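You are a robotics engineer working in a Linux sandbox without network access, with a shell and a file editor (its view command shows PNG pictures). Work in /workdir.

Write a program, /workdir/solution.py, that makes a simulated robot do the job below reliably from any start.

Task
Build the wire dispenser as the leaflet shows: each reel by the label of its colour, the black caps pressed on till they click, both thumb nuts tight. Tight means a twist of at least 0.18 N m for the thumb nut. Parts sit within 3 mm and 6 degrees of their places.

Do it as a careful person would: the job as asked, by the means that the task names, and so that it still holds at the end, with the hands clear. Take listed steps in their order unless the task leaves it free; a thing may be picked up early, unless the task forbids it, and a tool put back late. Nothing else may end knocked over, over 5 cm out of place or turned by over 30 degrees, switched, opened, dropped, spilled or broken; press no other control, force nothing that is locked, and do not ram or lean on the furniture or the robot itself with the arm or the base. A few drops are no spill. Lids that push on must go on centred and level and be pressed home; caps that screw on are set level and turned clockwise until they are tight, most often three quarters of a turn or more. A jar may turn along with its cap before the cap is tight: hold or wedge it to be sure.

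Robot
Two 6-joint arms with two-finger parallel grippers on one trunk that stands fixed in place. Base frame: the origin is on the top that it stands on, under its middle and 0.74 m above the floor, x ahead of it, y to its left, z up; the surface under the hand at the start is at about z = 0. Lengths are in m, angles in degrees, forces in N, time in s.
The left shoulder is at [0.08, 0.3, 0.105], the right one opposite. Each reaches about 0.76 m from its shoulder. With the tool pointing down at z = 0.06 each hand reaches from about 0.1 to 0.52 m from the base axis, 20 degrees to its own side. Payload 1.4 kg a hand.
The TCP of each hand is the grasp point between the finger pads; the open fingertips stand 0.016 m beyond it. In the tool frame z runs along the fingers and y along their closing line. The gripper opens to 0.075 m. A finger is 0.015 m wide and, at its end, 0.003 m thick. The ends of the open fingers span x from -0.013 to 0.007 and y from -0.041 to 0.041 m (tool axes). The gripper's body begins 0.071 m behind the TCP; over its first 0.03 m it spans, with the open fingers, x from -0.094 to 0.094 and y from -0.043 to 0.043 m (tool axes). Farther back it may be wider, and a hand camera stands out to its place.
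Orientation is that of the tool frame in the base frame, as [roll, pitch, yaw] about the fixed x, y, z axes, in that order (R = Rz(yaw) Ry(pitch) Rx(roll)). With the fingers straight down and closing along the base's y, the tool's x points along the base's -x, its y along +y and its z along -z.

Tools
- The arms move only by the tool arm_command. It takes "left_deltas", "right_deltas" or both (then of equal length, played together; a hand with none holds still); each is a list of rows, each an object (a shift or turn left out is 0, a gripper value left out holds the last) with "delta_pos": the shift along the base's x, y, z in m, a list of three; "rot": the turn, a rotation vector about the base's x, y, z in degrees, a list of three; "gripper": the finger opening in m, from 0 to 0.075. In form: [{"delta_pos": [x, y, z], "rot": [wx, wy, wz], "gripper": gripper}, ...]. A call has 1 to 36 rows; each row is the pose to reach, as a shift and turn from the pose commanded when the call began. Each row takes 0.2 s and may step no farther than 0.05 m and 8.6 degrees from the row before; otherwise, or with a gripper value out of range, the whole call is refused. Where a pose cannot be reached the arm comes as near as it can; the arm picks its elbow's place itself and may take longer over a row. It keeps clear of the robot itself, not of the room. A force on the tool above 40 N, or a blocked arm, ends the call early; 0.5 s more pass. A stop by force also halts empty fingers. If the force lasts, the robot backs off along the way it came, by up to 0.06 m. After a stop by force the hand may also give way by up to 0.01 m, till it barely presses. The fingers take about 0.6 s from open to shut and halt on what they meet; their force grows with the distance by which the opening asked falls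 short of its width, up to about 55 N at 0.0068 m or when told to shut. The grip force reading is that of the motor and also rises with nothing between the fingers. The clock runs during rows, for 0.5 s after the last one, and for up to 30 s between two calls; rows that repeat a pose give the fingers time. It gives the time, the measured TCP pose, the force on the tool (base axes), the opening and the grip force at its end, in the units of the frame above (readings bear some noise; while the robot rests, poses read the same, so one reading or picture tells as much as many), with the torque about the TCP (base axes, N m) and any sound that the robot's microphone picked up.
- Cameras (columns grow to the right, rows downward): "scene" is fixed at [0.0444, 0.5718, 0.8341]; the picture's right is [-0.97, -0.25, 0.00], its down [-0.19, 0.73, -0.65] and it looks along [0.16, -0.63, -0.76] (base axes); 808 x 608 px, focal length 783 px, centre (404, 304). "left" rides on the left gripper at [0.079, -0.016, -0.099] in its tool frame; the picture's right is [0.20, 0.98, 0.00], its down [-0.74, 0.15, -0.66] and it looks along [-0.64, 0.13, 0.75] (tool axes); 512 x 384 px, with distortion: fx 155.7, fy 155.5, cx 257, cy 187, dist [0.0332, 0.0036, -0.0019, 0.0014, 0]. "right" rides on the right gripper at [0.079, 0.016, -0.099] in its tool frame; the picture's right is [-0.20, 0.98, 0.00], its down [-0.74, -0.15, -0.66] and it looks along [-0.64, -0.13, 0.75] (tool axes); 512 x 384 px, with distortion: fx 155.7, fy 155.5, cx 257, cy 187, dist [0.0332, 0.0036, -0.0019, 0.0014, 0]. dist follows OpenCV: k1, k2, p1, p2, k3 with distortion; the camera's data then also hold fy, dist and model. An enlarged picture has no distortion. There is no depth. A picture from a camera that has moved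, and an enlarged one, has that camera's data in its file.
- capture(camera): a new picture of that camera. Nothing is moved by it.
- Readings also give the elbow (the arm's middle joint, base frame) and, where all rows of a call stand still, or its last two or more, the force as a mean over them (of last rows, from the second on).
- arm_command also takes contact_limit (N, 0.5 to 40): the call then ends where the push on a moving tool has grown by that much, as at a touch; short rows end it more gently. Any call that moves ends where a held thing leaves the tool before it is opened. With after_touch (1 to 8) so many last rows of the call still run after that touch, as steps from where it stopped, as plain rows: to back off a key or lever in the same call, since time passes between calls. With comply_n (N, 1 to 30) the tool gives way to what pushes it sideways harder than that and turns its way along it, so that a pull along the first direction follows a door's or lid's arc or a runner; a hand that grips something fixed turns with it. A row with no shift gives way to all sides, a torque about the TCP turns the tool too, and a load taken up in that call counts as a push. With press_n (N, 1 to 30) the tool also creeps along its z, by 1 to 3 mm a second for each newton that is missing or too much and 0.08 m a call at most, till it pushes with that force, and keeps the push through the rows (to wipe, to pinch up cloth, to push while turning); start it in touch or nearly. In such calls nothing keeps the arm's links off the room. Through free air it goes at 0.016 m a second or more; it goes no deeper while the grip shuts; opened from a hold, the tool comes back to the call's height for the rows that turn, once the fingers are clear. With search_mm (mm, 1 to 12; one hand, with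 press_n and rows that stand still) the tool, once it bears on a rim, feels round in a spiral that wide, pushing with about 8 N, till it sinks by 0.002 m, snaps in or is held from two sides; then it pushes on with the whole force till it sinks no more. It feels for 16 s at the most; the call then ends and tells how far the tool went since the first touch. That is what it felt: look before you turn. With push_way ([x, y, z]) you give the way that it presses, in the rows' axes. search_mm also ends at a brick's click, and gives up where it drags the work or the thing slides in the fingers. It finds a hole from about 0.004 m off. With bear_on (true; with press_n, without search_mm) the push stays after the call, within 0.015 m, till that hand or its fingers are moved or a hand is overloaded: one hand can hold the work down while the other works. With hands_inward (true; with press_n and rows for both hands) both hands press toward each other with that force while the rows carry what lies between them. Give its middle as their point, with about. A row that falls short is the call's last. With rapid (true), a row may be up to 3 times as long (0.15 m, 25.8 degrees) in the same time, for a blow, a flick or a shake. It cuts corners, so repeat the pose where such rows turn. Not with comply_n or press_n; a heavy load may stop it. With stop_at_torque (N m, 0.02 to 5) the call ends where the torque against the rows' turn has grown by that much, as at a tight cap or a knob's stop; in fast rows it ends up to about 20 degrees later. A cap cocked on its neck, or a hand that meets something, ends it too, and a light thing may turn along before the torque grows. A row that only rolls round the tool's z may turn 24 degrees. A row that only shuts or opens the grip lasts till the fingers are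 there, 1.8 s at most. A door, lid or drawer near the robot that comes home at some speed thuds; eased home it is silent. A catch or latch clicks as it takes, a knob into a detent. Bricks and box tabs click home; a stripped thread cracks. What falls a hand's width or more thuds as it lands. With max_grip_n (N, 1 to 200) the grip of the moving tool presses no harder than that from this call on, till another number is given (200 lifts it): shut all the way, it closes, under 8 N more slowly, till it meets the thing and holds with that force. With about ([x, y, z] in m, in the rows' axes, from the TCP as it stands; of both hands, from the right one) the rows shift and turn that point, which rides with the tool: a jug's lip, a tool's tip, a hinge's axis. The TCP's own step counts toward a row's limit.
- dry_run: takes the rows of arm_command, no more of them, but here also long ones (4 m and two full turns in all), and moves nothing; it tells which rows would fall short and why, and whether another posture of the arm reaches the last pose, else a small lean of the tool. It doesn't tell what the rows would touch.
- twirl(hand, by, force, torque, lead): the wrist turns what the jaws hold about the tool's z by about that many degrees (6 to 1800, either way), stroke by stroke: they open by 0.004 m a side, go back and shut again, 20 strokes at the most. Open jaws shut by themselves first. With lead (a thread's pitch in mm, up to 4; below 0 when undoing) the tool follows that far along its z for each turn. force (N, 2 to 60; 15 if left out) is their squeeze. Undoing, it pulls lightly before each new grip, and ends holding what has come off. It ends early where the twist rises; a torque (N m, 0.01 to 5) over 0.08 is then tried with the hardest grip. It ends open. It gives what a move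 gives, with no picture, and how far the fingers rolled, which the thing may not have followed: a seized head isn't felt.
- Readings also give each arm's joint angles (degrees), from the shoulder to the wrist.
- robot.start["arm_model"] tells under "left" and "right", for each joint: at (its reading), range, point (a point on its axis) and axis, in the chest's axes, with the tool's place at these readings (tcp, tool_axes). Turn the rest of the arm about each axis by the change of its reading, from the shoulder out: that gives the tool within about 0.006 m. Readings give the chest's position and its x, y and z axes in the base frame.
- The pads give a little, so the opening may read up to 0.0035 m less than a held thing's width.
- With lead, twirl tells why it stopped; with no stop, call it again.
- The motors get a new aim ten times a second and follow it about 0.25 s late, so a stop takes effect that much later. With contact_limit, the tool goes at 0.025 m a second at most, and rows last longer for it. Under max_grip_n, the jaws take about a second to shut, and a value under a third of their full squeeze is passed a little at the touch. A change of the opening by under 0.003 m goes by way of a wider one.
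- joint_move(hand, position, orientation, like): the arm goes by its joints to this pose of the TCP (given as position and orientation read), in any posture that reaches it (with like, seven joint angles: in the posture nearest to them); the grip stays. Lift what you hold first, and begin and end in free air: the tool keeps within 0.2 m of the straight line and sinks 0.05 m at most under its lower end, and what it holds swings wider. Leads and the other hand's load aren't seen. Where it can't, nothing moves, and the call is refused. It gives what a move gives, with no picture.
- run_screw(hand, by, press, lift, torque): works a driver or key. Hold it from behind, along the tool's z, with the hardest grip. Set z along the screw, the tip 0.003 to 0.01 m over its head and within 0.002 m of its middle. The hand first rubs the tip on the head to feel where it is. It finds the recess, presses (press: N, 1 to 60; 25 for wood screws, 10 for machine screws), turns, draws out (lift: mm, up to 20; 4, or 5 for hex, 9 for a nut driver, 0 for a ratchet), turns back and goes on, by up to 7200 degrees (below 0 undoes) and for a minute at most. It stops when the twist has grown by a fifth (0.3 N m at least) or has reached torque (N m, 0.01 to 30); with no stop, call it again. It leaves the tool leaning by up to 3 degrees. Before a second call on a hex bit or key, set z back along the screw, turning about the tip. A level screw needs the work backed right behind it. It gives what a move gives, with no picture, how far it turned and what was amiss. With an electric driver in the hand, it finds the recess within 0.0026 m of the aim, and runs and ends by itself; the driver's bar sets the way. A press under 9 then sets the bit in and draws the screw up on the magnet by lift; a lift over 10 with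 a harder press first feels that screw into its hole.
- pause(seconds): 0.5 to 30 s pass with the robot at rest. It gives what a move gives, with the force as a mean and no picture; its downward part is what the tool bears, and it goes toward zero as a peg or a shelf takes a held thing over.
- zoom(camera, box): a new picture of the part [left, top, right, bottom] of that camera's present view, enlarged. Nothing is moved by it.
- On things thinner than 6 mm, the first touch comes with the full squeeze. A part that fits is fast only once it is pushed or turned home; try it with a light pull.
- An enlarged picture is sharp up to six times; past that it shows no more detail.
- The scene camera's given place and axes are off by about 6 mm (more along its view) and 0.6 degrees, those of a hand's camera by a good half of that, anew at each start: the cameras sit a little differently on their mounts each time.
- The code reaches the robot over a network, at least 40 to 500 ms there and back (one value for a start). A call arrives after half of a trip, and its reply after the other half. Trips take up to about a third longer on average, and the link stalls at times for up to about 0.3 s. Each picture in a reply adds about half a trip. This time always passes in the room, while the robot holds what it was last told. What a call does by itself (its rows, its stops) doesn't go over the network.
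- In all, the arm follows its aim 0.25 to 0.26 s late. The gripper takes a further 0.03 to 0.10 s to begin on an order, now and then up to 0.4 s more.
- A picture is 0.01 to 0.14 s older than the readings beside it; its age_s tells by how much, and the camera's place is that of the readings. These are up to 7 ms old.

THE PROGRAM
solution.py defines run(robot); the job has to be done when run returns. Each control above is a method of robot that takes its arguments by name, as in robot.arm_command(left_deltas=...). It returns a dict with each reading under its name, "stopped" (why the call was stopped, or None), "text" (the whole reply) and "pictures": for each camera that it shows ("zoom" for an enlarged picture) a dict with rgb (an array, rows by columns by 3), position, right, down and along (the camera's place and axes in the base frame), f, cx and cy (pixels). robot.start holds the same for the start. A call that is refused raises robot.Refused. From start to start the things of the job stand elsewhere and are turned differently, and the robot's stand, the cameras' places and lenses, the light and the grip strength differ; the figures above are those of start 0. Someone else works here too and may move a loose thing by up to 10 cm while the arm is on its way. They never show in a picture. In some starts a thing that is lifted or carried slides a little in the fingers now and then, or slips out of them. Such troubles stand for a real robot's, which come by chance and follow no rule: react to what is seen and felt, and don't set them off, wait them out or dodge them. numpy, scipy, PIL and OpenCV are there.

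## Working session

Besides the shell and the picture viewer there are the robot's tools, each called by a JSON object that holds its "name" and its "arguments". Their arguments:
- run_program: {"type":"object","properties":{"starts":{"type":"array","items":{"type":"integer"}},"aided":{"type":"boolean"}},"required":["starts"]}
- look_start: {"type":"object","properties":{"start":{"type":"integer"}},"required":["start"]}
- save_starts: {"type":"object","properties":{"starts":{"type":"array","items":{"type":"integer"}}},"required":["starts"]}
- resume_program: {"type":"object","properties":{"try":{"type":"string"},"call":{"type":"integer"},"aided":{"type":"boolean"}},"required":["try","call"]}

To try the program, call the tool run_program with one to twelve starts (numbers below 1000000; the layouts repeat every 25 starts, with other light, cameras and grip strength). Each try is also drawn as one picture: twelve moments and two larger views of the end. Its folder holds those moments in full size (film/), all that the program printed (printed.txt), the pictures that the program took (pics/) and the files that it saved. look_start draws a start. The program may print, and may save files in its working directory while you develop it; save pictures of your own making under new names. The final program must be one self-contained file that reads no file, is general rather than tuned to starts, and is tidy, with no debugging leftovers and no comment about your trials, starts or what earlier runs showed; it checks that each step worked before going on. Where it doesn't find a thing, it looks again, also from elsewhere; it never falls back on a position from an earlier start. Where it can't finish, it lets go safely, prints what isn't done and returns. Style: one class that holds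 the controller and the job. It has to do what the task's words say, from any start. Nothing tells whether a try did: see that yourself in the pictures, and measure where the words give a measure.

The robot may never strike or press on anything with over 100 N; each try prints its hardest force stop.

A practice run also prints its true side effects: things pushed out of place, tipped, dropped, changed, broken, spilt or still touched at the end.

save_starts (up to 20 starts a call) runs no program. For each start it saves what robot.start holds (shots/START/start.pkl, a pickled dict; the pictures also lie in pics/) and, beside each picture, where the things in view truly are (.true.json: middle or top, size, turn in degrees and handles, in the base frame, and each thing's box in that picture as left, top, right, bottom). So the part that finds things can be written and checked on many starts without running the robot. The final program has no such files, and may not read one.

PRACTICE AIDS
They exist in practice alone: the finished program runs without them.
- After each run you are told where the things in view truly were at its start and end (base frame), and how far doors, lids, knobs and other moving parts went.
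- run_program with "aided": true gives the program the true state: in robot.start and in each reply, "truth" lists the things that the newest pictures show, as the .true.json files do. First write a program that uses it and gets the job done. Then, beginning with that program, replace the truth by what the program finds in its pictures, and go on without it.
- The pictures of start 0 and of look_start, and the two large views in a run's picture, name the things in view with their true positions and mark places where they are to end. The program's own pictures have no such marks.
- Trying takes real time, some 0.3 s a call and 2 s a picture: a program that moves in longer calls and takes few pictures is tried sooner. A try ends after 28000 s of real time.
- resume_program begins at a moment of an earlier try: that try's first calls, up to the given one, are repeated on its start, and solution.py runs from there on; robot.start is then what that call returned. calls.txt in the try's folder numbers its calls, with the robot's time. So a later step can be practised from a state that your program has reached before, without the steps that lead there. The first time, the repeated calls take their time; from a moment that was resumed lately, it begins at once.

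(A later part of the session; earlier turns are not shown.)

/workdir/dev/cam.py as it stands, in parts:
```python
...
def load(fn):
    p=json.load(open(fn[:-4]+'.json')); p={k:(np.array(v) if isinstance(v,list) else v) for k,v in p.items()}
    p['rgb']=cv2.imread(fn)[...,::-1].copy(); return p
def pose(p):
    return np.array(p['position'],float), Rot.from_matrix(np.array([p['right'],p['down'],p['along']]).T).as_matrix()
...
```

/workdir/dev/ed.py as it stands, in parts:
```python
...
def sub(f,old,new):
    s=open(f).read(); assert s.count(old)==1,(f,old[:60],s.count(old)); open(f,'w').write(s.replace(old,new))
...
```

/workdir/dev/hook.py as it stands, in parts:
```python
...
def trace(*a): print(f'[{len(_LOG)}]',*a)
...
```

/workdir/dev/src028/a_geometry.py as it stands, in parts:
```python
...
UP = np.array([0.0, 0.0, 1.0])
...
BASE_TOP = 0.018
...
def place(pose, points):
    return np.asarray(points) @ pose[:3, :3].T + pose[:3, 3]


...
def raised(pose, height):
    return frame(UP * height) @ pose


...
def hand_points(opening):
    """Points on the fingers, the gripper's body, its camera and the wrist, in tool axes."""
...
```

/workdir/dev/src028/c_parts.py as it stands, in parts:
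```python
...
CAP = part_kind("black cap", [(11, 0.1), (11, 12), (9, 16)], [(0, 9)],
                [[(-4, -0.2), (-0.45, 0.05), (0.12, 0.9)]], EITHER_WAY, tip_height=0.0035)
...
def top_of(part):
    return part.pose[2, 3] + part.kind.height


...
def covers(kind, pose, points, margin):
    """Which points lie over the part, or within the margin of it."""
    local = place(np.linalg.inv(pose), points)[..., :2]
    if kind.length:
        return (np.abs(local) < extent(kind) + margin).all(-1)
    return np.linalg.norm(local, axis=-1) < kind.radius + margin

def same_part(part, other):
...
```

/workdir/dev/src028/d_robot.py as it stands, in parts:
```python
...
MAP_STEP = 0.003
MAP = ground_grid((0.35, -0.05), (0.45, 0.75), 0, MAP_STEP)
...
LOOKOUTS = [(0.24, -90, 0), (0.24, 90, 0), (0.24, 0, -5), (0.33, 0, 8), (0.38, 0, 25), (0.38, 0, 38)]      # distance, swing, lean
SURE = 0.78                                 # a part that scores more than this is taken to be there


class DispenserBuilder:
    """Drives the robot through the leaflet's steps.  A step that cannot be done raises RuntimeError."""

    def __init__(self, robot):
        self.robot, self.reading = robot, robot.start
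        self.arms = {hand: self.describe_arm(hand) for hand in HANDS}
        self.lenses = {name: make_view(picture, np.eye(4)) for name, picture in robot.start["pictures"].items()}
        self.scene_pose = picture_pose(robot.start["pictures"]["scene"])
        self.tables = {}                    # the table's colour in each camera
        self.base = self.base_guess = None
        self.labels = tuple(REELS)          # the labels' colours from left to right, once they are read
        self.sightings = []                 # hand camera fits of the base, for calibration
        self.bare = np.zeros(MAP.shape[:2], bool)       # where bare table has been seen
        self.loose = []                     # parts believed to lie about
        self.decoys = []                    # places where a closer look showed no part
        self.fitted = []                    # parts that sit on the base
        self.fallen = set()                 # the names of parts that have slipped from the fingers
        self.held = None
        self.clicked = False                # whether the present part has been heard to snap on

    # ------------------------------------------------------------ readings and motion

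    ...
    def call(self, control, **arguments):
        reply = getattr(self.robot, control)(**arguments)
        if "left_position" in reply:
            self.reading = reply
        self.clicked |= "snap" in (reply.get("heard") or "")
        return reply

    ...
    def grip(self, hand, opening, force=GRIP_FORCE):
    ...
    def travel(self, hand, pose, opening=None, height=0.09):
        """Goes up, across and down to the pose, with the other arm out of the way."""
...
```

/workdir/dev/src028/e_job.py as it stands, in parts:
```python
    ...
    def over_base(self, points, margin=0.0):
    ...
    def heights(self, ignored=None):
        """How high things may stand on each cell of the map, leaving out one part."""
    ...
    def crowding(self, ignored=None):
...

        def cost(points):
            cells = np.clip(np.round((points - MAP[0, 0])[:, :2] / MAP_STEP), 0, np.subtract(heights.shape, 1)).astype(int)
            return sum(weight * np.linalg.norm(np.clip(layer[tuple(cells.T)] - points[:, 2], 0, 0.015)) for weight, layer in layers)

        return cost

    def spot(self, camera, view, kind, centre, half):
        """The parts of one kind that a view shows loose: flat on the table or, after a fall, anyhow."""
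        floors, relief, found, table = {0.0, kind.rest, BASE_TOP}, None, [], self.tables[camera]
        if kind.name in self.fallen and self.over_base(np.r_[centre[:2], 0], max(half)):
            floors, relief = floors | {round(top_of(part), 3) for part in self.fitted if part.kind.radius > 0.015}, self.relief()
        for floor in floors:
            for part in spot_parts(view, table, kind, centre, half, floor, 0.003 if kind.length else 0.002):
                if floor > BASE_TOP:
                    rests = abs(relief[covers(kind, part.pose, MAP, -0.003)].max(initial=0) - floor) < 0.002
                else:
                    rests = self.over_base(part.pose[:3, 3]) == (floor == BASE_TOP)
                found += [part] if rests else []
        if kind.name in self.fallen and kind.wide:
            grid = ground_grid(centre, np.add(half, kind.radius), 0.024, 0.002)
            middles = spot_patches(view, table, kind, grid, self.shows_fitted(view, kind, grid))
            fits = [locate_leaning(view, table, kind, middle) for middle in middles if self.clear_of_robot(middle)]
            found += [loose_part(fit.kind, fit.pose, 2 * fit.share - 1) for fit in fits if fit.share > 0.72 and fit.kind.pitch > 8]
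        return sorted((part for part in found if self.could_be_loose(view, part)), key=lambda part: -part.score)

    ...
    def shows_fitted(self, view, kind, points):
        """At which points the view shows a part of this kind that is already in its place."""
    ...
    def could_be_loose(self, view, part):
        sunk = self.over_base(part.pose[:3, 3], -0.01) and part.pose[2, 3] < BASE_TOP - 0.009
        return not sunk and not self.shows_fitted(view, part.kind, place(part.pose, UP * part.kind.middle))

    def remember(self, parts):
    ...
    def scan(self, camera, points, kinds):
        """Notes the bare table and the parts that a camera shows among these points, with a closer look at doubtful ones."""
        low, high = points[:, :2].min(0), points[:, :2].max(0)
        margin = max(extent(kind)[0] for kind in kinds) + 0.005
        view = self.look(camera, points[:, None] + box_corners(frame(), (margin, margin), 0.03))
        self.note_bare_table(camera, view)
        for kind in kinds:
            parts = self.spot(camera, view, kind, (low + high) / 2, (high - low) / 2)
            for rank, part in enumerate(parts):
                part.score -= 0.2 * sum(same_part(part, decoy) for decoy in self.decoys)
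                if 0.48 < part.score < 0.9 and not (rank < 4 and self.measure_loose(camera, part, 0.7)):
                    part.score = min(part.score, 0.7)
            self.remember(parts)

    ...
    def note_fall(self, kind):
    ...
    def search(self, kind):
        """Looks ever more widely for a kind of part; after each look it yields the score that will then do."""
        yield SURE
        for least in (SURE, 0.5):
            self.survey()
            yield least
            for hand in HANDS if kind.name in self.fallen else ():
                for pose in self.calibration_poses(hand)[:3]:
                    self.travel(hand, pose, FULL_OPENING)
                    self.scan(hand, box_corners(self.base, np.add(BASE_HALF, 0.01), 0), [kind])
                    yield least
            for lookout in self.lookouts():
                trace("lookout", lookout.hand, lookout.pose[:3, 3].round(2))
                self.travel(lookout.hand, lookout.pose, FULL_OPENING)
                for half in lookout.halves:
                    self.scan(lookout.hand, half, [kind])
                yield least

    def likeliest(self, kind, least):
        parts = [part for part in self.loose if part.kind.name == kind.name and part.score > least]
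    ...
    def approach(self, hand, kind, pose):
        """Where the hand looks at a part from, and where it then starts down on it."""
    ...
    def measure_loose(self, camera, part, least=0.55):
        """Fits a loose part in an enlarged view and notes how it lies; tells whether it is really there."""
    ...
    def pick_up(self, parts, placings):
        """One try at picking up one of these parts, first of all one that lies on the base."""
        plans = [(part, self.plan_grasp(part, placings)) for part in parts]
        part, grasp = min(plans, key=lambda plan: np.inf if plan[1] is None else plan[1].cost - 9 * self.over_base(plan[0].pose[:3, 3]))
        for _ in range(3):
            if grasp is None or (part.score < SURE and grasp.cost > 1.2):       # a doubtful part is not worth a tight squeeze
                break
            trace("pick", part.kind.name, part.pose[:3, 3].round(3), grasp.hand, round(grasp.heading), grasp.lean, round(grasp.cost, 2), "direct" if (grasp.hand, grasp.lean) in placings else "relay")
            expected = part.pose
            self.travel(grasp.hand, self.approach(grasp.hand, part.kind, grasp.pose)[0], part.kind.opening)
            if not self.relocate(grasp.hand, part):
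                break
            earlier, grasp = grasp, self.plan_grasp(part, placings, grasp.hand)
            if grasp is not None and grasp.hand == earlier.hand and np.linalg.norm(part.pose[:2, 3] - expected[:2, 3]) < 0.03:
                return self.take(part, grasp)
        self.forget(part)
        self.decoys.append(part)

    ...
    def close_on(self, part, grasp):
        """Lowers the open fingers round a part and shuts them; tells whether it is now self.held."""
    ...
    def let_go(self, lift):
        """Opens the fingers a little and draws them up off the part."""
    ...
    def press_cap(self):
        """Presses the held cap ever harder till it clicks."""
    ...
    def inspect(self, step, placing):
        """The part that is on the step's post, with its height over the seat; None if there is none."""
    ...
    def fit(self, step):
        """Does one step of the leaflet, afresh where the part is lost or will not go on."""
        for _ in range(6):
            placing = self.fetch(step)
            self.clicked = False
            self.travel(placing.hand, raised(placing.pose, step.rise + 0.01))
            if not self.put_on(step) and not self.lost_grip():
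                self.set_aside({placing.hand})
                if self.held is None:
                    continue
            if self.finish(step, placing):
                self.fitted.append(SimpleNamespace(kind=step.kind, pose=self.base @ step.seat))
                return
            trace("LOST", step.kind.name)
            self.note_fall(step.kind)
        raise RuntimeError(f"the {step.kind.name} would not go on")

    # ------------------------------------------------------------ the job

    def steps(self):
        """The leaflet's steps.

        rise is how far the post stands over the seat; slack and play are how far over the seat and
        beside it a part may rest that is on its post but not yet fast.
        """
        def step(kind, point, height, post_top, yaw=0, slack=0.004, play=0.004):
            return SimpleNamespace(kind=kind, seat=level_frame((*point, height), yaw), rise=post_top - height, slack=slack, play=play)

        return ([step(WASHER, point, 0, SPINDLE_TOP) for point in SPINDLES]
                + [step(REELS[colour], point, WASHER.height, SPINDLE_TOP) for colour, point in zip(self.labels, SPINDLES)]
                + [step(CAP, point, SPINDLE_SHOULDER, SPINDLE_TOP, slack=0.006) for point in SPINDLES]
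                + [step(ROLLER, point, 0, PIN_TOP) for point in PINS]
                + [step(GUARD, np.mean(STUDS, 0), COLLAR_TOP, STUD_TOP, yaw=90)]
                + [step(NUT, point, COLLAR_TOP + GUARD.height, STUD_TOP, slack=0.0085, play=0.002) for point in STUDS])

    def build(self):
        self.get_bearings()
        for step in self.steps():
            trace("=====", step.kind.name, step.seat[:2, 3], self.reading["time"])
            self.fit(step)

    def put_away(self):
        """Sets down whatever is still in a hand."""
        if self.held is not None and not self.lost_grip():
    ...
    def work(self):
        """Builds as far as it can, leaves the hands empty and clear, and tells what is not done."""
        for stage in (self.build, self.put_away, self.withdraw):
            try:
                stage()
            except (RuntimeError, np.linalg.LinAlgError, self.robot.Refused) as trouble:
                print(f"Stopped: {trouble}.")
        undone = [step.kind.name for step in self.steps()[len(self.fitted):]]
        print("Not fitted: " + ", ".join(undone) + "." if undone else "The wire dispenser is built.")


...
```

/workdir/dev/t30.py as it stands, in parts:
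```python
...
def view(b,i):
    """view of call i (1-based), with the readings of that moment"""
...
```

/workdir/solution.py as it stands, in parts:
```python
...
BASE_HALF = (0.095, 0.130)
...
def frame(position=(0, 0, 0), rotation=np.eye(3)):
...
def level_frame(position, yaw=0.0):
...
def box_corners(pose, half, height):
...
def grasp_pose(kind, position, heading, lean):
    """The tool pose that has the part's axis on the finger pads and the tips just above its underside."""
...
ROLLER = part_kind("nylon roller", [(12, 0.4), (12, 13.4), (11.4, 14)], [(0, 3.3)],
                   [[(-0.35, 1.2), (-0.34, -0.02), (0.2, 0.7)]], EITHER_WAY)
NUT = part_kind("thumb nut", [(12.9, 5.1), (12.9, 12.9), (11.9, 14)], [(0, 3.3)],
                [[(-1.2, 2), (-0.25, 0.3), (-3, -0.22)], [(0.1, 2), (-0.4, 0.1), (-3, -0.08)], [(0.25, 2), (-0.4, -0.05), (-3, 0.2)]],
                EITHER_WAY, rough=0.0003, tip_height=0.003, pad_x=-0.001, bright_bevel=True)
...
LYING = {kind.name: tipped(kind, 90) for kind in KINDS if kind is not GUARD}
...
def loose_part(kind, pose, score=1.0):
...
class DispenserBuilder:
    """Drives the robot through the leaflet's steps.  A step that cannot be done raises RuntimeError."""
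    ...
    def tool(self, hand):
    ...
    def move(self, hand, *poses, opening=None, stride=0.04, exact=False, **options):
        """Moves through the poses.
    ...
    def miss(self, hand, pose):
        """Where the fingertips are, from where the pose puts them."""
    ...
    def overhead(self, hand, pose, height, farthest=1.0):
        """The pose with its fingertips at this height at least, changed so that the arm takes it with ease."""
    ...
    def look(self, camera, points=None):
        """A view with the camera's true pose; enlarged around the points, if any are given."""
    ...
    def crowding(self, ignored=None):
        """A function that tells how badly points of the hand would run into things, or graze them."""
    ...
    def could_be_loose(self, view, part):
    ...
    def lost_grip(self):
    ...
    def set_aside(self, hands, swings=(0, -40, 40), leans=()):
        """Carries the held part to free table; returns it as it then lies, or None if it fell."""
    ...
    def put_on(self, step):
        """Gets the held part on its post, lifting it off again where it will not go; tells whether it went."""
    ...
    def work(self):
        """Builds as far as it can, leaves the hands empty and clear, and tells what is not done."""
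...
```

```bash
cd /workdir; cat dev/ed.py; cat > /tmp/e1.py <<'E'
from ed import *
sub(J,'''        def cost(points):
            cells = np.clip(np.round((points - MAP[0, 0])[:, :2] / MAP_STEP), 0, np.subtract(heights.shape, 1)).astype(int)
            return sum(weight * np.linalg.norm(np.clip(layer[tuple(cells.T)] - points[:, 2], 0, 0.015)) for weight, layer in layers)

        return cost
''','''        def cost(points):
            cells = map_cells(points)
            return sum(weight * np.linalg.norm(np.clip(layer[cells] - points[:, 2], 0, 0.015)) for weight, layer in layers)

        return cost

    def above_dispenser(self, pose, opening):
        """The tool pose, raised as far as it takes for the hand to clear the dispenser."""
        points, relief = place(pose, hand_points(opening)), cv2.dilate(self.relief(), np.ones((5, 5)))
        return raised(pose, np.max(relief[map_cells(points)] + 0.005 - points[:, 2], initial=0))
''')
sub(J,'''        floors, relief, found, table = {0.0, kind.rest, BASE_TOP}, None, [], self.tables[camera]
        if kind.name in self.fallen and self.over_base(np.r_[centre[:2], 0], max(half)):
            floors, relief = floors | {round(top_of(part), 3) for part in self.fitted if part.kind.radius > 0.015}, self.relief()
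''','''        floors, relief, found, table = {0.0, kind.rest}, None, [], self.tables[camera]
        if kind.name in self.fallen and self.over_base(np.r_[centre[:2], 0], max(half)):
            floors |= {BASE_TOP} | {round(top_of(part), 3) for part in self.fitted if part.kind.radius > 0.015}
            relief = self.relief()
''')
sub(J,'''        sunk = self.over_base(part.pose[:3, 3], -0.01) and part.pose[2, 3] < BASE_TOP - 0.009
        return not sunk and not self.shows_fitted(view, part.kind, place(part.pose, UP * part.kind.middle))
''','''        """False for what would lie in the base or is fitted already, and for the wire on a reel, which passes for small parts."""
        sight = np.linspace(place(part.pose, UP * part.kind.middle), view.pose[:3, 3], 200)
        sunk = self.over_base(part.pose[:3, 3], -0.01) and part.pose[2, 3] < BASE_TOP - 0.009
        wire = part.kind.radius < 0.015 and any(covers(done.kind, done.pose, sight[sight[:, 2] < top_of(done) - 0.006], 0.003).any()
                                                for done in self.fitted if done.kind.wide)
        return not (sunk or wire or self.shows_fitted(view, part.kind, sight[0]))
''')
sub(J,'''                part.score -= 0.2 * sum(same_part(part, decoy) for decoy in self.decoys)
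                if 0.48 < part.score < 0.9 and not (rank < 4 and self.measure_loose(camera, part, 0.7)):
                    part.score = min(part.score, 0.7)
''','''                score = part.score = part.score - 0.2 * sum(same_part(part, decoy) for decoy in self.decoys)
                if 0.48 < score < 0.9:
                    if rank > 3 or not self.measure_loose(camera, part, 0.7):
                        part.score = min(score, 0.7)
                    elif part.kind is not kind and not kind.wide:       # many things have the outline of a small fallen part
                        part.score = score + 0.1 * (kind.name in self.fallen)
''')
sub(J,'''                    self.scan(lookout.hand, half, [kind])
                yield least
''','''                    self.scan(lookout.hand, half, [kind])
                yield least
            self.fallen.add(kind.name)
''')
sub(J,'''            expected = part.pose
            self.travel(grasp.hand, self.approach(grasp.hand, part.kind, grasp.pose)[0], part.kind.opening)
''','''            expected, high = part.pose, self.approach(grasp.hand, part.kind, grasp.pose)[0]
            self.travel(grasp.hand, self.above_dispenser(high, part.kind.opening), part.kind.opening)
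''')
sub(J,'''                self.fitted.append(SimpleNamespace(kind=step.kind, pose=self.base @ step.seat))
''','''                self.fitted.append(SimpleNamespace(kind=step.kind, pose=self.base @ step.seat, step=step, placing=placing))
''')
sub(J,'''        raise RuntimeError(f"the {step.kind.name} would not go on")
''','''        raise RuntimeError(f"the {step.kind.name} would not go on")

    def secure_caps(self):
        """If a fitted cap was heard to pop, presses the caps in turn till it has clicked again, or fits it afresh."""
        caps = [done for done in self.fitted if done.kind is CAP]
        for done in caps:
            if self.clicks >= len(caps):
                return
            trace("secure", done.step.seat[:2, 3], self.clicks)
            cap, self.clicked = self.inspect(done.step, done.placing), False
            if cap is None:
                self.fitted = [other for other in self.fitted if other is not done]
                self.note_fall(CAP)
                self.fit(done.step)
                continue
            self.grip(done.placing.hand, CAP.opening)
            if self.close_on(cap, done.placing):
                self.press_cap()
                self.let_go(CAP.height + 0.012)
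        if self.clicks < len(caps):
            print("A cap may have come loose.")
            self.clicks = len(caps)
''')
sub(J,'''            self.fit(step)

    def put_away''','''            self.fit(step)
            self.secure_caps()

    def put_away''')
sub(J,'''        undone = [step.kind.name for step in self.steps()[len(self.fitted):]]
        print("Not fitted: " + ", ".join(undone) + "." if undone else "The wire dispenser is built.")
''','''        undone = Counter(step.kind.name for step in self.steps()) - Counter(done.kind.name for done in self.fitted)
        print("Not fitted: " + ", ".join(undone.elements()) + "." if undone else "The wire dispenser is built.")
''')
sub(D,'''        self.clicked |= "snap" in (reply.get("heard") or "")
''','''        heard = reply.get("heard") or ""
        self.clicks += heard.count("snap") - heard.count("pop")
        self.clicked = "snap" in heard or (self.clicked and "pop" not in heard)
''')
sub(D,'''        self.clicked = False                # whether the present part has been heard to snap on
''','''        self.clicked = False                # whether the present part has been heard to snap on
        self.clicks = 0                     # how many caps have been heard to snap on and not to pop off again
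''')
sub(D,'''is taken to be there

''','''is taken to be there


def map_cells(points):
    return tuple(np.clip(np.round((points - MAP[0, 0])[:, :2] / MAP_STEP), 0, np.subtract(MAP.shape[:2], 1)).astype(int).T)

''')
E
PYTHONPATH=dev python3 /tmp/e1.py; head -30 src/a_geometry.py; cat dev/build.py; cat dev/hook.py; ls dev/probe*; grep -h "heard: snap " runs/*/printed.txt | cut -c1-200
```

```text
A,B,C,D,J=('/workdir/src/'+n+'.py' for n in('a_geometry','b_vision','c_parts','d_robot','e_job'))
def sub(f,old,new):
    s=open(f).read(); assert s.count(old)==1,(f,old[:60],s.count(old)); open(f,'w').write(s.replace(old,new))
def between(f,a,b,new):
    s=open(f).read(); i=s.index(a); j=s.index(b,i+1); open(f,'w').write(s[:i]+new+s[j:])
"""Builds the wire dispenser shown on the leaflet.

The scene camera gives a map of the table.  Each arm is calibrated against the dispenser's
base, then fetches parts under its hand camera and lines them up with their pins by sight.
Lengths are in metres, poses are 4 x 4 matrices in the base frame.
"""
import itertools
from types import SimpleNamespace

import cv2
import numpy as np
from scipy.spatial.transform import Rotation

UP = np.array([0.0, 0.0, 1.0])
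HANDS = ("right", "left")
JOINTS = [0, 1, 3, 4, 5, 6]                 # the entries of a joint reading that are real joints

# The hand, in tool axes.
FULL_OPENING = 0.075
FINGERTIP = np.array([0.002, 0.0, 0.0155])  # midway between the tip corners that the camera sees
FINGER = [(0.016, -0.0084, 0.0022, 0.003), (0.0, -0.022, 0.004, 0.006),         # z, least x, most x, thickness
          (-0.014, -0.03, 0.006, 0.0115), (-0.028, -0.035, 0.008, 0.018), (-0.052, -0.094, 0.01, 0.025)]
LINE_OF_SIGHT = [(0.02, 0, -0.024), (0.03, 0, -0.04), (0.04, 0, -0.056)]       # from a part to the hand camera
WIND_UP = np.radians([0.3, -1.0, -0.9, 1.6, 1.2, 1.6])      # more than each joint's play; it lifts the tool
JOINT_MARGIN = np.radians([5, 5, 16, 2.5, 8, 6])
STRETCHED_WRIST = np.radians(59)            # the straighter the elbow, the less the wrist may bend
LEANS = (-30, -20, -10, 0, 6, 12, 18, 24, 30, 36, 41)
ROLL = (-35, 49)                            # the hand rolls a part over by going from one lean to the other
GRIP_FORCE = 30
NUT_GRIP, NUT_TORQUE = 45, 0.35
"""build.py [dev files...]: with no arguments the trace() lines are dropped (final build)."""
import sys,glob,re
src=''.join(open(f).read() for f in sorted(glob.glob('/workdir/src/*.py')))
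if len(sys.argv)==1: src=''.join(l for l in src.splitlines(True) if not l.strip().startswith('trace('))
for f in sys.argv[1:]: src+=open('/workdir/dev/'+f+'.py').read()
open('/workdir/solution.py','w').write(src); compile(src,'solution.py','exec')

# ---- practice logging
import pickle as _pickle, traceback as _tb, re as _re, time as _time
_ST0={}; _LOG=[]; _NOTES=[]; _PIC=[0]
_call=DispenserBuilder.call
def _logged(self,control,**k):
    r=_call(self,control,**k)
    rr=dict(r); rr['pictures']={c:{a:b for a,b in p.items() if a!='rgb'} for c,p in r['pictures'].items()}
    _LOG.append((control,k,rr))
    extra=[l for l in r['text'].split('\n') if not l.startswith(('left_','right_','chest','time','left joints','right joints','stops so far'))]
    if control not in('zoom','capture','dry_run') and (extra or r['stopped']): print(f'  #{len(_LOG)} t={r.get("time")} {control}:',str(r['stopped'])[:30],'|',' | '.join(extra)[:500])
    return r
DispenserBuilder.call=_logged
def note(**k): _NOTES.append(dict(k,call=len(_LOG)))
def trace(*a): print(f'[{len(_LOG)}]',*a)
_init=DispenserBuilder.__init__
def _init2(self,robot): _init(self,robot); _S.append(self)
_S=[]; DispenserBuilder.__init__=_init2
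_run=run
def run(robot):
    np.set_printoptions(suppress=True,linewidth=200,legacy='1.25')
    try: _run(robot)
    except Exception: print(_tb.format_exc())
    finally:
        st=_ST0 or dict(robot.start)
        s=_S[0]; _NOTES.append(dict(what='state',arms=s.arms,base=s.base,bare=s.bare,tables=s.tables,scene=s.scene_pose,labels=s.labels))
        _pickle.dump((st,_LOG,_NOTES),open('log.pkl','wb'))
        print('cpu',round(_time.process_time())); print("."*1200)
dev/probe1.py
dev/probe10.py
dev/probe2.py
dev/probe3.py
dev/probe4.py
dev/probe5.py
dev/probe6.py
dev/probe7.py
dev/probe8.py
dev/probe9.py
  #404 t=761.7 arm_command: stopped in row 6 (right hand): | the right tool went since the first touch: [0.0019, 0.0011, -0.0087] | heard: snap | stopped in row 6 (right hand): it sank and bears again
```

```bash
cd /workdir; PYTHONPATH=dev python3 - <<'E'
from ed import *
sub(A,"import itertools\n","import itertools\nfrom collections import Counter\n")
E
cat dev/probe9.py; sed -n 150,330p src/d_robot.py
```

```text
def _probe(robot):
    b=DispenserBuilder(robot); b.get_bearings()
    rng=np.random.default_rng(int(abs(b.base[1,3])*1e6))
    _search=b.search
    def search(kind):
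        for k,least in enumerate(_search(kind)):
            if kind.name in b.fallen and k>7:
                if least>.5:
                    b.survey(); yield .45
                    for hand in HANDS:
                        b.travel(hand,b.calibration_poses(hand)[0],FULL_OPENING); b.scan_tile(hand,b.base[:2,3],[kind]); yield .45
                return
            yield least
    b.search=search
    _fetch=b.fetch; state={}
    def fetch(step):
        placing=_fetch(step)
        if state.get('drop'):
            state['drop']=False
            hand=placing.hand; here=b.tool(hand); goal=raised(placing.pose,step.rise+.01)
            pts=[here[:3,3]+(goal[:3,3]-here[:3,3])*s for s in np.linspace(0,.97,40)]
            pts=[p for p in pts if b.over_base(p,.005)] or [goal[:3,3]]
            p=pts[rng.integers(len(pts))]+np.r_[rng.normal(0,.008,2),0]
            b.travel(hand,b.overhead(hand,frame(np.r_[p[:2],0],goal[:3,:3]),.09))
            if not b.lost_grip():
                b.held=None; b.grip(hand,step.kind.opening+.004)
            b.held=None
            trace('DROPPED',step.kind.name,(np.linalg.inv(b.base)@b.tool(hand))[:3,3].round(3))
            b.move(hand,b.overhead(hand,raised(b.tool(hand),.03),.1))
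            box=box_corners(b.base,np.add(BASE_HALF,.03),0)
            b.look(hand,box); note(what='drop',name=step.kind.name,fitted=list(b.fitted),hand=hand)
            b.note_fall(step.kind)
            b.look('scene',box); note(what='dropscene',name=step.kind.name)
            trace('TRUTH',[((place(np.linalg.inv(b.base),t['centre'])*1000).round().tolist(),t.get('tilt')) for t in _LOG[-1][2].get('truth') or [] if step.kind.name[-3:]==t['name'][-3:] and ('reel' not in t['name'] or step.kind.name[:3] in t['name'])])
            placing=_fetch(step)
            trace('RECOVERED',step.kind.name)
        return placing
    b.fetch=fetch
    steps=b.steps()
    for k,step in enumerate(steps):
        if b.reading['time']>2100: break
        last=k+1==len(steps) or steps[k+1].kind is not step.kind
        state['drop']=rng.random()<(.45 if 'reel' in step.kind.name else .65)
        trace("=====",step.kind.name,step.seat[:2,3],b.reading["time"])
        try: b.fit(step)
        except RuntimeError as e:
            trace('FAILED',step.kind.name,e)
            try:
                b.put_away()
                if b.held is not None: b.let_go(.03)
            except RuntimeError: break
    b.withdraw()
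_run=_probe
            here = self.tool(hand)
            way = [self.overhead(hand, end, height) for end in (here, pose)]
            if np.linalg.norm(here[:2, 3] - pose[:2, 3]) > 0.1:
                way[1:1] = [self.overhead(hand, end, height, 0.4) for end in (here, pose)]
            self.move(hand, *way, pose, opening=opening, exact=True)
            if np.linalg.norm(self.miss(hand, pose)) < 0.02 or self.lost_grip():
                break

    def park(self, hand):
        """Takes an arm to its own side, clear of the work and of the scene camera's view."""
        arm = self.arms[hand]
        if not arm.parked:
            heading = 110.0 * np.sign(arm.points[0, 1])
            spot = place(level_frame(arm.points[0] * [1, 1, 0], heading), (0.35, 0, 0.15))
            self.swing(hand, frame(spot, tool_rotation(heading, 10)), None, 0.11)
            arm.parked = True

    # ------------------------------------------------------------ looking

    def look(self, camera, points=None):
        """A view with the camera's true pose; enlarged around the points, if any are given."""
        if points is None:
            picture = self.call("capture", camera=camera)["pictures"][camera]
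        else:
            lens = self.lenses[camera]
            lens.pose = self.camera_pose(camera)
            size, pixels = np.array(lens.rgb.shape[1::-1]), project(lens, np.asarray(points).reshape(-1, 3))
            low, high = np.clip(pixels.min(0), 0, size), np.clip(pixels.max(0), 0, size)
            half = size / 2 * np.clip(((high - low) / size).max(), 1 / 6, 0.95)
            middle = np.clip((low + high) / 2, half, size - half)
            box = np.r_[middle - half, middle + half].round().astype(int).tolist()
            picture = self.call("zoom", camera=camera, box=box)["pictures"]["zoom"]
        view = make_view(picture, self.camera_pose(camera, picture))
        if camera in HANDS:
            view.angles = self.true_angles(camera, self.pictured_pose(camera, picture)) - self.arms[camera].offsets
        if self.tables.get(camera) is None and points is None:
            grid = ground_grid((0.3, view.pose[1, 3] if camera in HANDS else 0), (0.2, 0.35), 0, 0.005)
            self.tables[camera] = table_colour(top_view(view, grid))
        return view

    def pictured_pose(self, hand, picture):
        return picture_pose(picture) @ np.linalg.inv(self.arms[hand].given_mount)

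    def camera_pose(self, camera, picture=None):
        if camera not in HANDS:
            return self.scene_pose
        arm = self.arms[camera]
        return forward(arm, self.true_angles(camera, picture and self.pictured_pose(camera, picture)))[0] @ arm.mount

    def look_over(self, point):
        """Brings the nearer hand's camera high over a point of the table; returns that hand."""
        hand = min(HANDS, key=lambda name: abs(distance_of(self.arms[name], point) - 0.3))
        arm = self.arms[hand]
        distance, azimuth = distance_of(arm, point), azimuth_of(arm, point)
        pose = frame(np.r_[point[:2], 0.14], tool_rotation(azimuth, np.interp(distance, (0.3, 0.6), (4, 25))))
        self.travel(hand, self.overhead(hand, pose, 0.12, 0.38), FULL_OPENING)
        return hand

    # ------------------------------------------------------------ the base and calibration

    def base_views(self):
        """Ever more views in which to look for the base, each with its camera."""
        yield "scene", self.look("scene")
        for y in (-0.2, 0.0, -0.4, 0.2):
            yield "scene", self.look("scene", box_corners(frame((0.38, y, 0)), (0.15, 0.22), 0))
        for x, y in itertools.product((0.38, 0.28), (-0.15, 0.1, -0.35)):
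            hand = self.look_over(np.array((x, y)))
            yield hand, self.look(hand)

    def find_base(self):
        """Finds the base and the order of its labels; returns the scene camera's view of it, if it has one."""
        orders = list(itertools.permutations(REELS))
        for camera, wide in self.base_views():
            if self.tables[camera] is None:
                continue
            near, _ = match_base(wide, self.tables[camera], (0.38, -0.05), (0.15, 0.4), range(-30, 31, 5), orders)
            view = self.look(camera, box_corners(near, np.add(BASE_HALF, 0.02), 0))
            fit = locate_base([view], self.tables[camera], near, orders)
            trace("base", camera, fit.labels, fit.on_edge.sum(), round(fit.on_edge.mean(), 2), fit.pose[:3, 3], yaw_of(fit.pose))
            if fit.on_edge.mean() > 0.55:
                self.labels = fit.labels
                self.base = self.base_guess = level_frame(np.r_[fit.pose[:2, 3], BASE_TOP], yaw_of(fit.pose))
                return np.linalg.inv(fit.pose) @ view.pose if camera == "scene" else None
        raise RuntimeError("the dispenser's base was not found")

    def sight_base(self, hand, views, rough=False):
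        """The fit of the base to these views of one moment, or None if they show too little of it."""
        shape, pivot = base_outline(self.labels), place(views[0].pose @ np.linalg.inv(self.arms[hand].mount), FINGERTIP)
        if rough:
            guess = locate_base(views, self.tables[hand], self.base, [self.labels]).pose
            fit = fit_outline(views, shape, guess, pivot, [0.01] * 3 + [0.06] * 3, (0.003, 0.002, 0.001, 0.001))
        else:
            fit = fit_outline(views, shape, self.base, pivot, [0.002] * 3 + [0.006] * 3, (0.007, 0.005, 0.003, 0.002, 0.001, 0.001))
        spread = np.sqrt(np.diag(fit.covariance))
        trace("sight", hand, fit.on_edge.sum(), fit.on_edge[-112:].sum(), (spread * 1000).round(2), (fit.step[:3] * 1000).round(1), np.degrees(fit.step[3:]).round(2))
        return fit if fit.on_edge.sum() > (130 if rough else 50) and spread[:3].max() < 0.003 else None

    def solve_calibration(self):
        """Fits the base's pose, the joints' offsets and the cameras' mounts to all that was seen."""
        doubt = np.r_[0.015, 0.015, 0.0005, 0.03, np.tile([0.03] * 6 + [0.005] * 6, 2)]
        for _ in range(4):
            origin = self.base[:3, 3]
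            state = np.concatenate([origin - self.base_guess[:3, 3], [np.radians(yaw_of(self.base) - yaw_of(self.base_guess))]]
                                   + [np.r_[arm.offsets, arm.mount_error] for arm in self.arms.values()])
            information, pull = np.diag(doubt ** -2), -state / doubt ** 2
            for first, (hand, arm) in zip((4, 16), self.arms.items()):
                for sighting in (sighting for sighting in self.sightings if sighting.hand == hand):
                    tool, axes, points = forward(arm, sighting.angles + arm.offsets)
                    tip, gap = place(tool, FINGERTIP), self.base @ sighting.camera @ np.linalg.inv(tool @ arm.mount)
                    error = np.r_[place(gap, tip) - tip, turn_vector(gap[:3, :3])]
                    jacobian = np.zeros((6, len(state)))
                    jacobian[:3, :3], jacobian[:, 3] = -np.eye(3), -np.r_[np.cross(UP, tip - origin), UP]
                    jacobian[:, first:first + 12] = np.c_[joint_twists(axes, points, tip), np.kron(np.eye(2), tool[:3, :3])]
                    weight = sighting.weight / (1 + error @ sighting.weight @ error / 20)
                    information += jacobian.T @ weight @ jacobian
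                    pull += jacobian.T @ weight @ error
                if arm.tips is not None:
                    shift = np.arange(first + 6, first + 9)
                    information[shift, shift] += 0.0003 ** -2
                    pull[shift] += (FINGERTIP - place(arm.mount, arm.tips)) / 0.0003 ** 2
            step = np.linalg.solve(information, pull)
            self.base = nudged(self.base, np.r_[step[:3], UP * step[3]], origin)
            for arm, change in zip(self.arms.values(), step[4:].reshape(2, 12)):
                arm.offsets, arm.mount_error = arm.offsets + change[:6], arm.mount_error + change[6:]
                arm.mount = nudged(arm.mount, change[6:], FINGERTIP)

    def calibration_poses(self, hand):
        """Varied poses from which the hand camera sees the whole base."""
        arm, middle, poses = self.arms[hand], self.base[:3, 3], []
        for back, side, swing, lean in ((0.06, 0, 0, 5), (0.02, 0.06, -50, 10), (0.02, -0.06, 50, 10), (0.04, 0, 0, 24),
                                        (0.14, 0, 0, -3), (0.07, -0.09, 65, 0), (0.07, 0.09, -65, 0)):
            heading = azimuth_of(arm, middle)
            spot = place(level_frame(middle * [1, 1, 0], heading), (-back, side, 0.12))
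            poses.append(self.overhead(hand, frame(spot, tool_rotation(heading + swing, lean)), 0.1))
        return [pose for pose in poses if reaches(arm, pose)]

    def calibrate(self, hand):
        """Learns where the arm and its fingers truly are by looking at the base from several sides."""
        arm, fingers, seen = self.arms[hand], [], 0
        self.park(HANDS[1 - HANDS.index(hand)])
        for number, pose in enumerate(self.calibration_poses(hand)):
            if number:
                self.move(hand, pose)
            else:
                self.travel(hand, pose, FULL_OPENING)
            wide = self.look(hand)
            views = [self.look(hand, box_corners(self.base, np.add(BASE_HALF, 0.01), 0)), wide]
            fit = self.sight_base(hand, views, rough=True) if self.tables[hand] is not None else None
            if fit is not None:
                seen += 1
                self.sightings.append(SimpleNamespace(
                    hand=hand, angles=wide.angles, camera=np.linalg.inv(fit.pose) @ views[0].pose, wide=wide,
                    weight=np.linalg.inv(fit.covariance + np.diag([0.0005] * 3 + [0.002] * 3) ** 2)))
            if arm.tips is None:
                view = make_view(self.call("zoom", camera=hand, box=[176, 130, 336, 250])["pictures"]["zoom"], arm.given_mount)
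                fingers.append(view.rgb)
                view.rgb = np.max(fingers, 0)       # the fingers stay dark while the background changes
                arm.tips = find_fingertips(view, self.opening(hand)) if len(fingers) > 2 else None
            self.solve_calibration()
        trace("calibrated", hand, np.degrees(arm.offsets).round(2), (arm.mount_error * 1000).round(1), arm.tips is not None and ((place(arm.mount, arm.tips) - FINGERTIP) * 1000).round(1), self.base[:3, 3].round(4), yaw_of(self.base))
        if seen < 3:
            raise RuntimeError(f"the {hand} arm could not be calibrated")

    def get_bearings(self):
        """Ties both arms and all cameras to the dispenser's base, and maps the table."""
        for hand in HANDS:
            self.park(hand)
        scene_from_base = self.find_base()
        for hand in HANDS:
            self.calibrate(hand)
        if scene_from_base is not None:
            self.scene_pose = self.base @ scene_from_base
        for sighting in self.sightings:
            sighting.wide.pose = self.base @ sighting.camera
            self.note_bare_table(sighting.hand, sighting.wide)
        self.survey()
```

```bash
cd /workdir; cat > dev/probe11.py <<'E'

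def _probe(robot):
    b=DispenserBuilder(robot)
    rng=np.random.default_rng(int(abs(robot.start['left_position'][1])*1e4+abs(robot.start['right_position'][0])*1e6))
    state=dict(sab=False,roller=0,nut=0)
    _secure=b.secure_caps
    def secure():
        caps=[d for d in b.fitted if d.kind is CAP]
        if len(caps)==3 and not state['sab']:
            state['sab']=True; done=caps[rng.integers(3)]; off=rng.random()<.4; hand=done.placing.hand
            trace('SABOTAGE',done.step.seat[:2,3],'off' if off else 'loosen')
            cap=b.inspect(done.step,done.placing); b.grip(hand,CAP.opening)
            if b.close_on(cap,done.placing):
                b.grip(hand,0,200); start=b.tool(hand)
                for up in (.006,.012,.02,.03,.04):
                    b.move(hand,raised(start,up),stride=.003)
                    trace('pull',up,b.reading[hand+'_ft_force'],b.miss(hand,start))
                    if b.clicks<3: break
                if b.clicks<3 and off:
                    b.move(hand,raised(start,.03)); b.set_aside({hand})
                elif b.clicks<3:
                    b.put_on(done.step)
                if b.held is not None: b.let_go(.03)
                trace('SABOTAGED',b.clicks)
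        _secure()
    b.secure_caps=secure
    _fetch=b.fetch
    def fetch(step):
        placing=_fetch(step)
        key='roller' if step.kind is ROLLER else 'nut' if step.kind is NUT else None
        if key: state[key]+=1
        if key and state[key]==(3 if key=='roller' else 2):
            hand=placing.hand; goal=raised(placing.pose,step.rise+.01)
            p=place(b.base,(rng.uniform(-.02,0),rng.uniform(-.11,.11),0))
            b.travel(hand,b.overhead(hand,frame(np.r_[p[:2],0],goal[:3,:3]),.09))
            if not b.lost_grip():
                b.held=None; b.grip(hand,step.kind.opening+.004)
            b.held=None
            trace('DROPPED',step.kind.name,(np.linalg.inv(b.base)@b.tool(hand))[:3,3].round(3))
            b.move(hand,b.overhead(hand,raised(b.tool(hand),.03),.1))
            b.look(hand,box_corners(b.base,np.add(BASE_HALF,.03),0))
            b.note_fall(step.kind)
            placing=_fetch(step)
            trace('RECOVERED',step.kind.name)
        return placing
    b.fetch=fetch
    b.work()
_run=_probe
E
python3 dev/build.py hook probe11; sed -i 's/print("."\*1200)/print("."*1900)/' dev/hook.py;  python3 dev/build.py hook probe11; cp solution.py /tmp/s.py; cd /tmp; python3 - <<'E'
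import s,numpy as np,pickle
from types import SimpleNamespace as N
st=pickle.load(open('/workdir/shots/0/start.pkl','rb'))
b=s.DispenserBuilder(N(start=st))
b.base=s.level_frame((.375,-.08,s.BASE_TOP),0)
b.fitted=[N(kind=x.kind,pose=b.base@x.seat) for x in b.steps()[:11]]
for p,eye in (((.395,-.169,.02),(.33,-.2,.17)),((.404,-.167,.02),(0,.6,.3)),((.37,-.169,.018),(.33,-.2,.17)),((.383,-.165,.018),(.04,.57,.83)),((.41,-.165,.056),(.04,.57,.83))):
    print(p,b.could_be_loose(N(pose=s.frame(eye)),s.loose_part(s.LYING[s.ROLLER.name],s.frame(p))))
g=s.grasp_pose(s.LYING[s.ROLLER.name],np.array((.404,-.167,.02)),36,24)
h=b.approach('right',s.LYING[s.ROLLER.name],g)[0]
print(s.place(h,s.FINGERTIP),s.place(b.above_dispenser(h,.035),s.FINGERTIP))
g=s.grasp_pose(s.ROLLER,np.array((.2,-.167,.0)),36,24)
h=b.approach('right',s.ROLLER,g)[0]
print(s.place(h,s.FINGERTIP),s.place(b.above_dispenser(h,.035),s.FINGERTIP))
print(b.crowding()(s.place(g,s.hand_points(.035))))
E
```

```text
(0.395, -0.169, 0.02) False
(0.404, -0.167, 0.02) False
(0.37, -0.169, 0.018) True
(0.383, -0.165, 0.018) True
(0.41, -0.165, 0.056) True
[ 0.40191388 -0.16851566  0.06553812] [ 0.40191388 -0.16851566  0.07853812]
[ 0.20513213 -0.1615949   0.04153812] [ 0.20513213 -0.1615949   0.04153812]
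4.234133577198983
```

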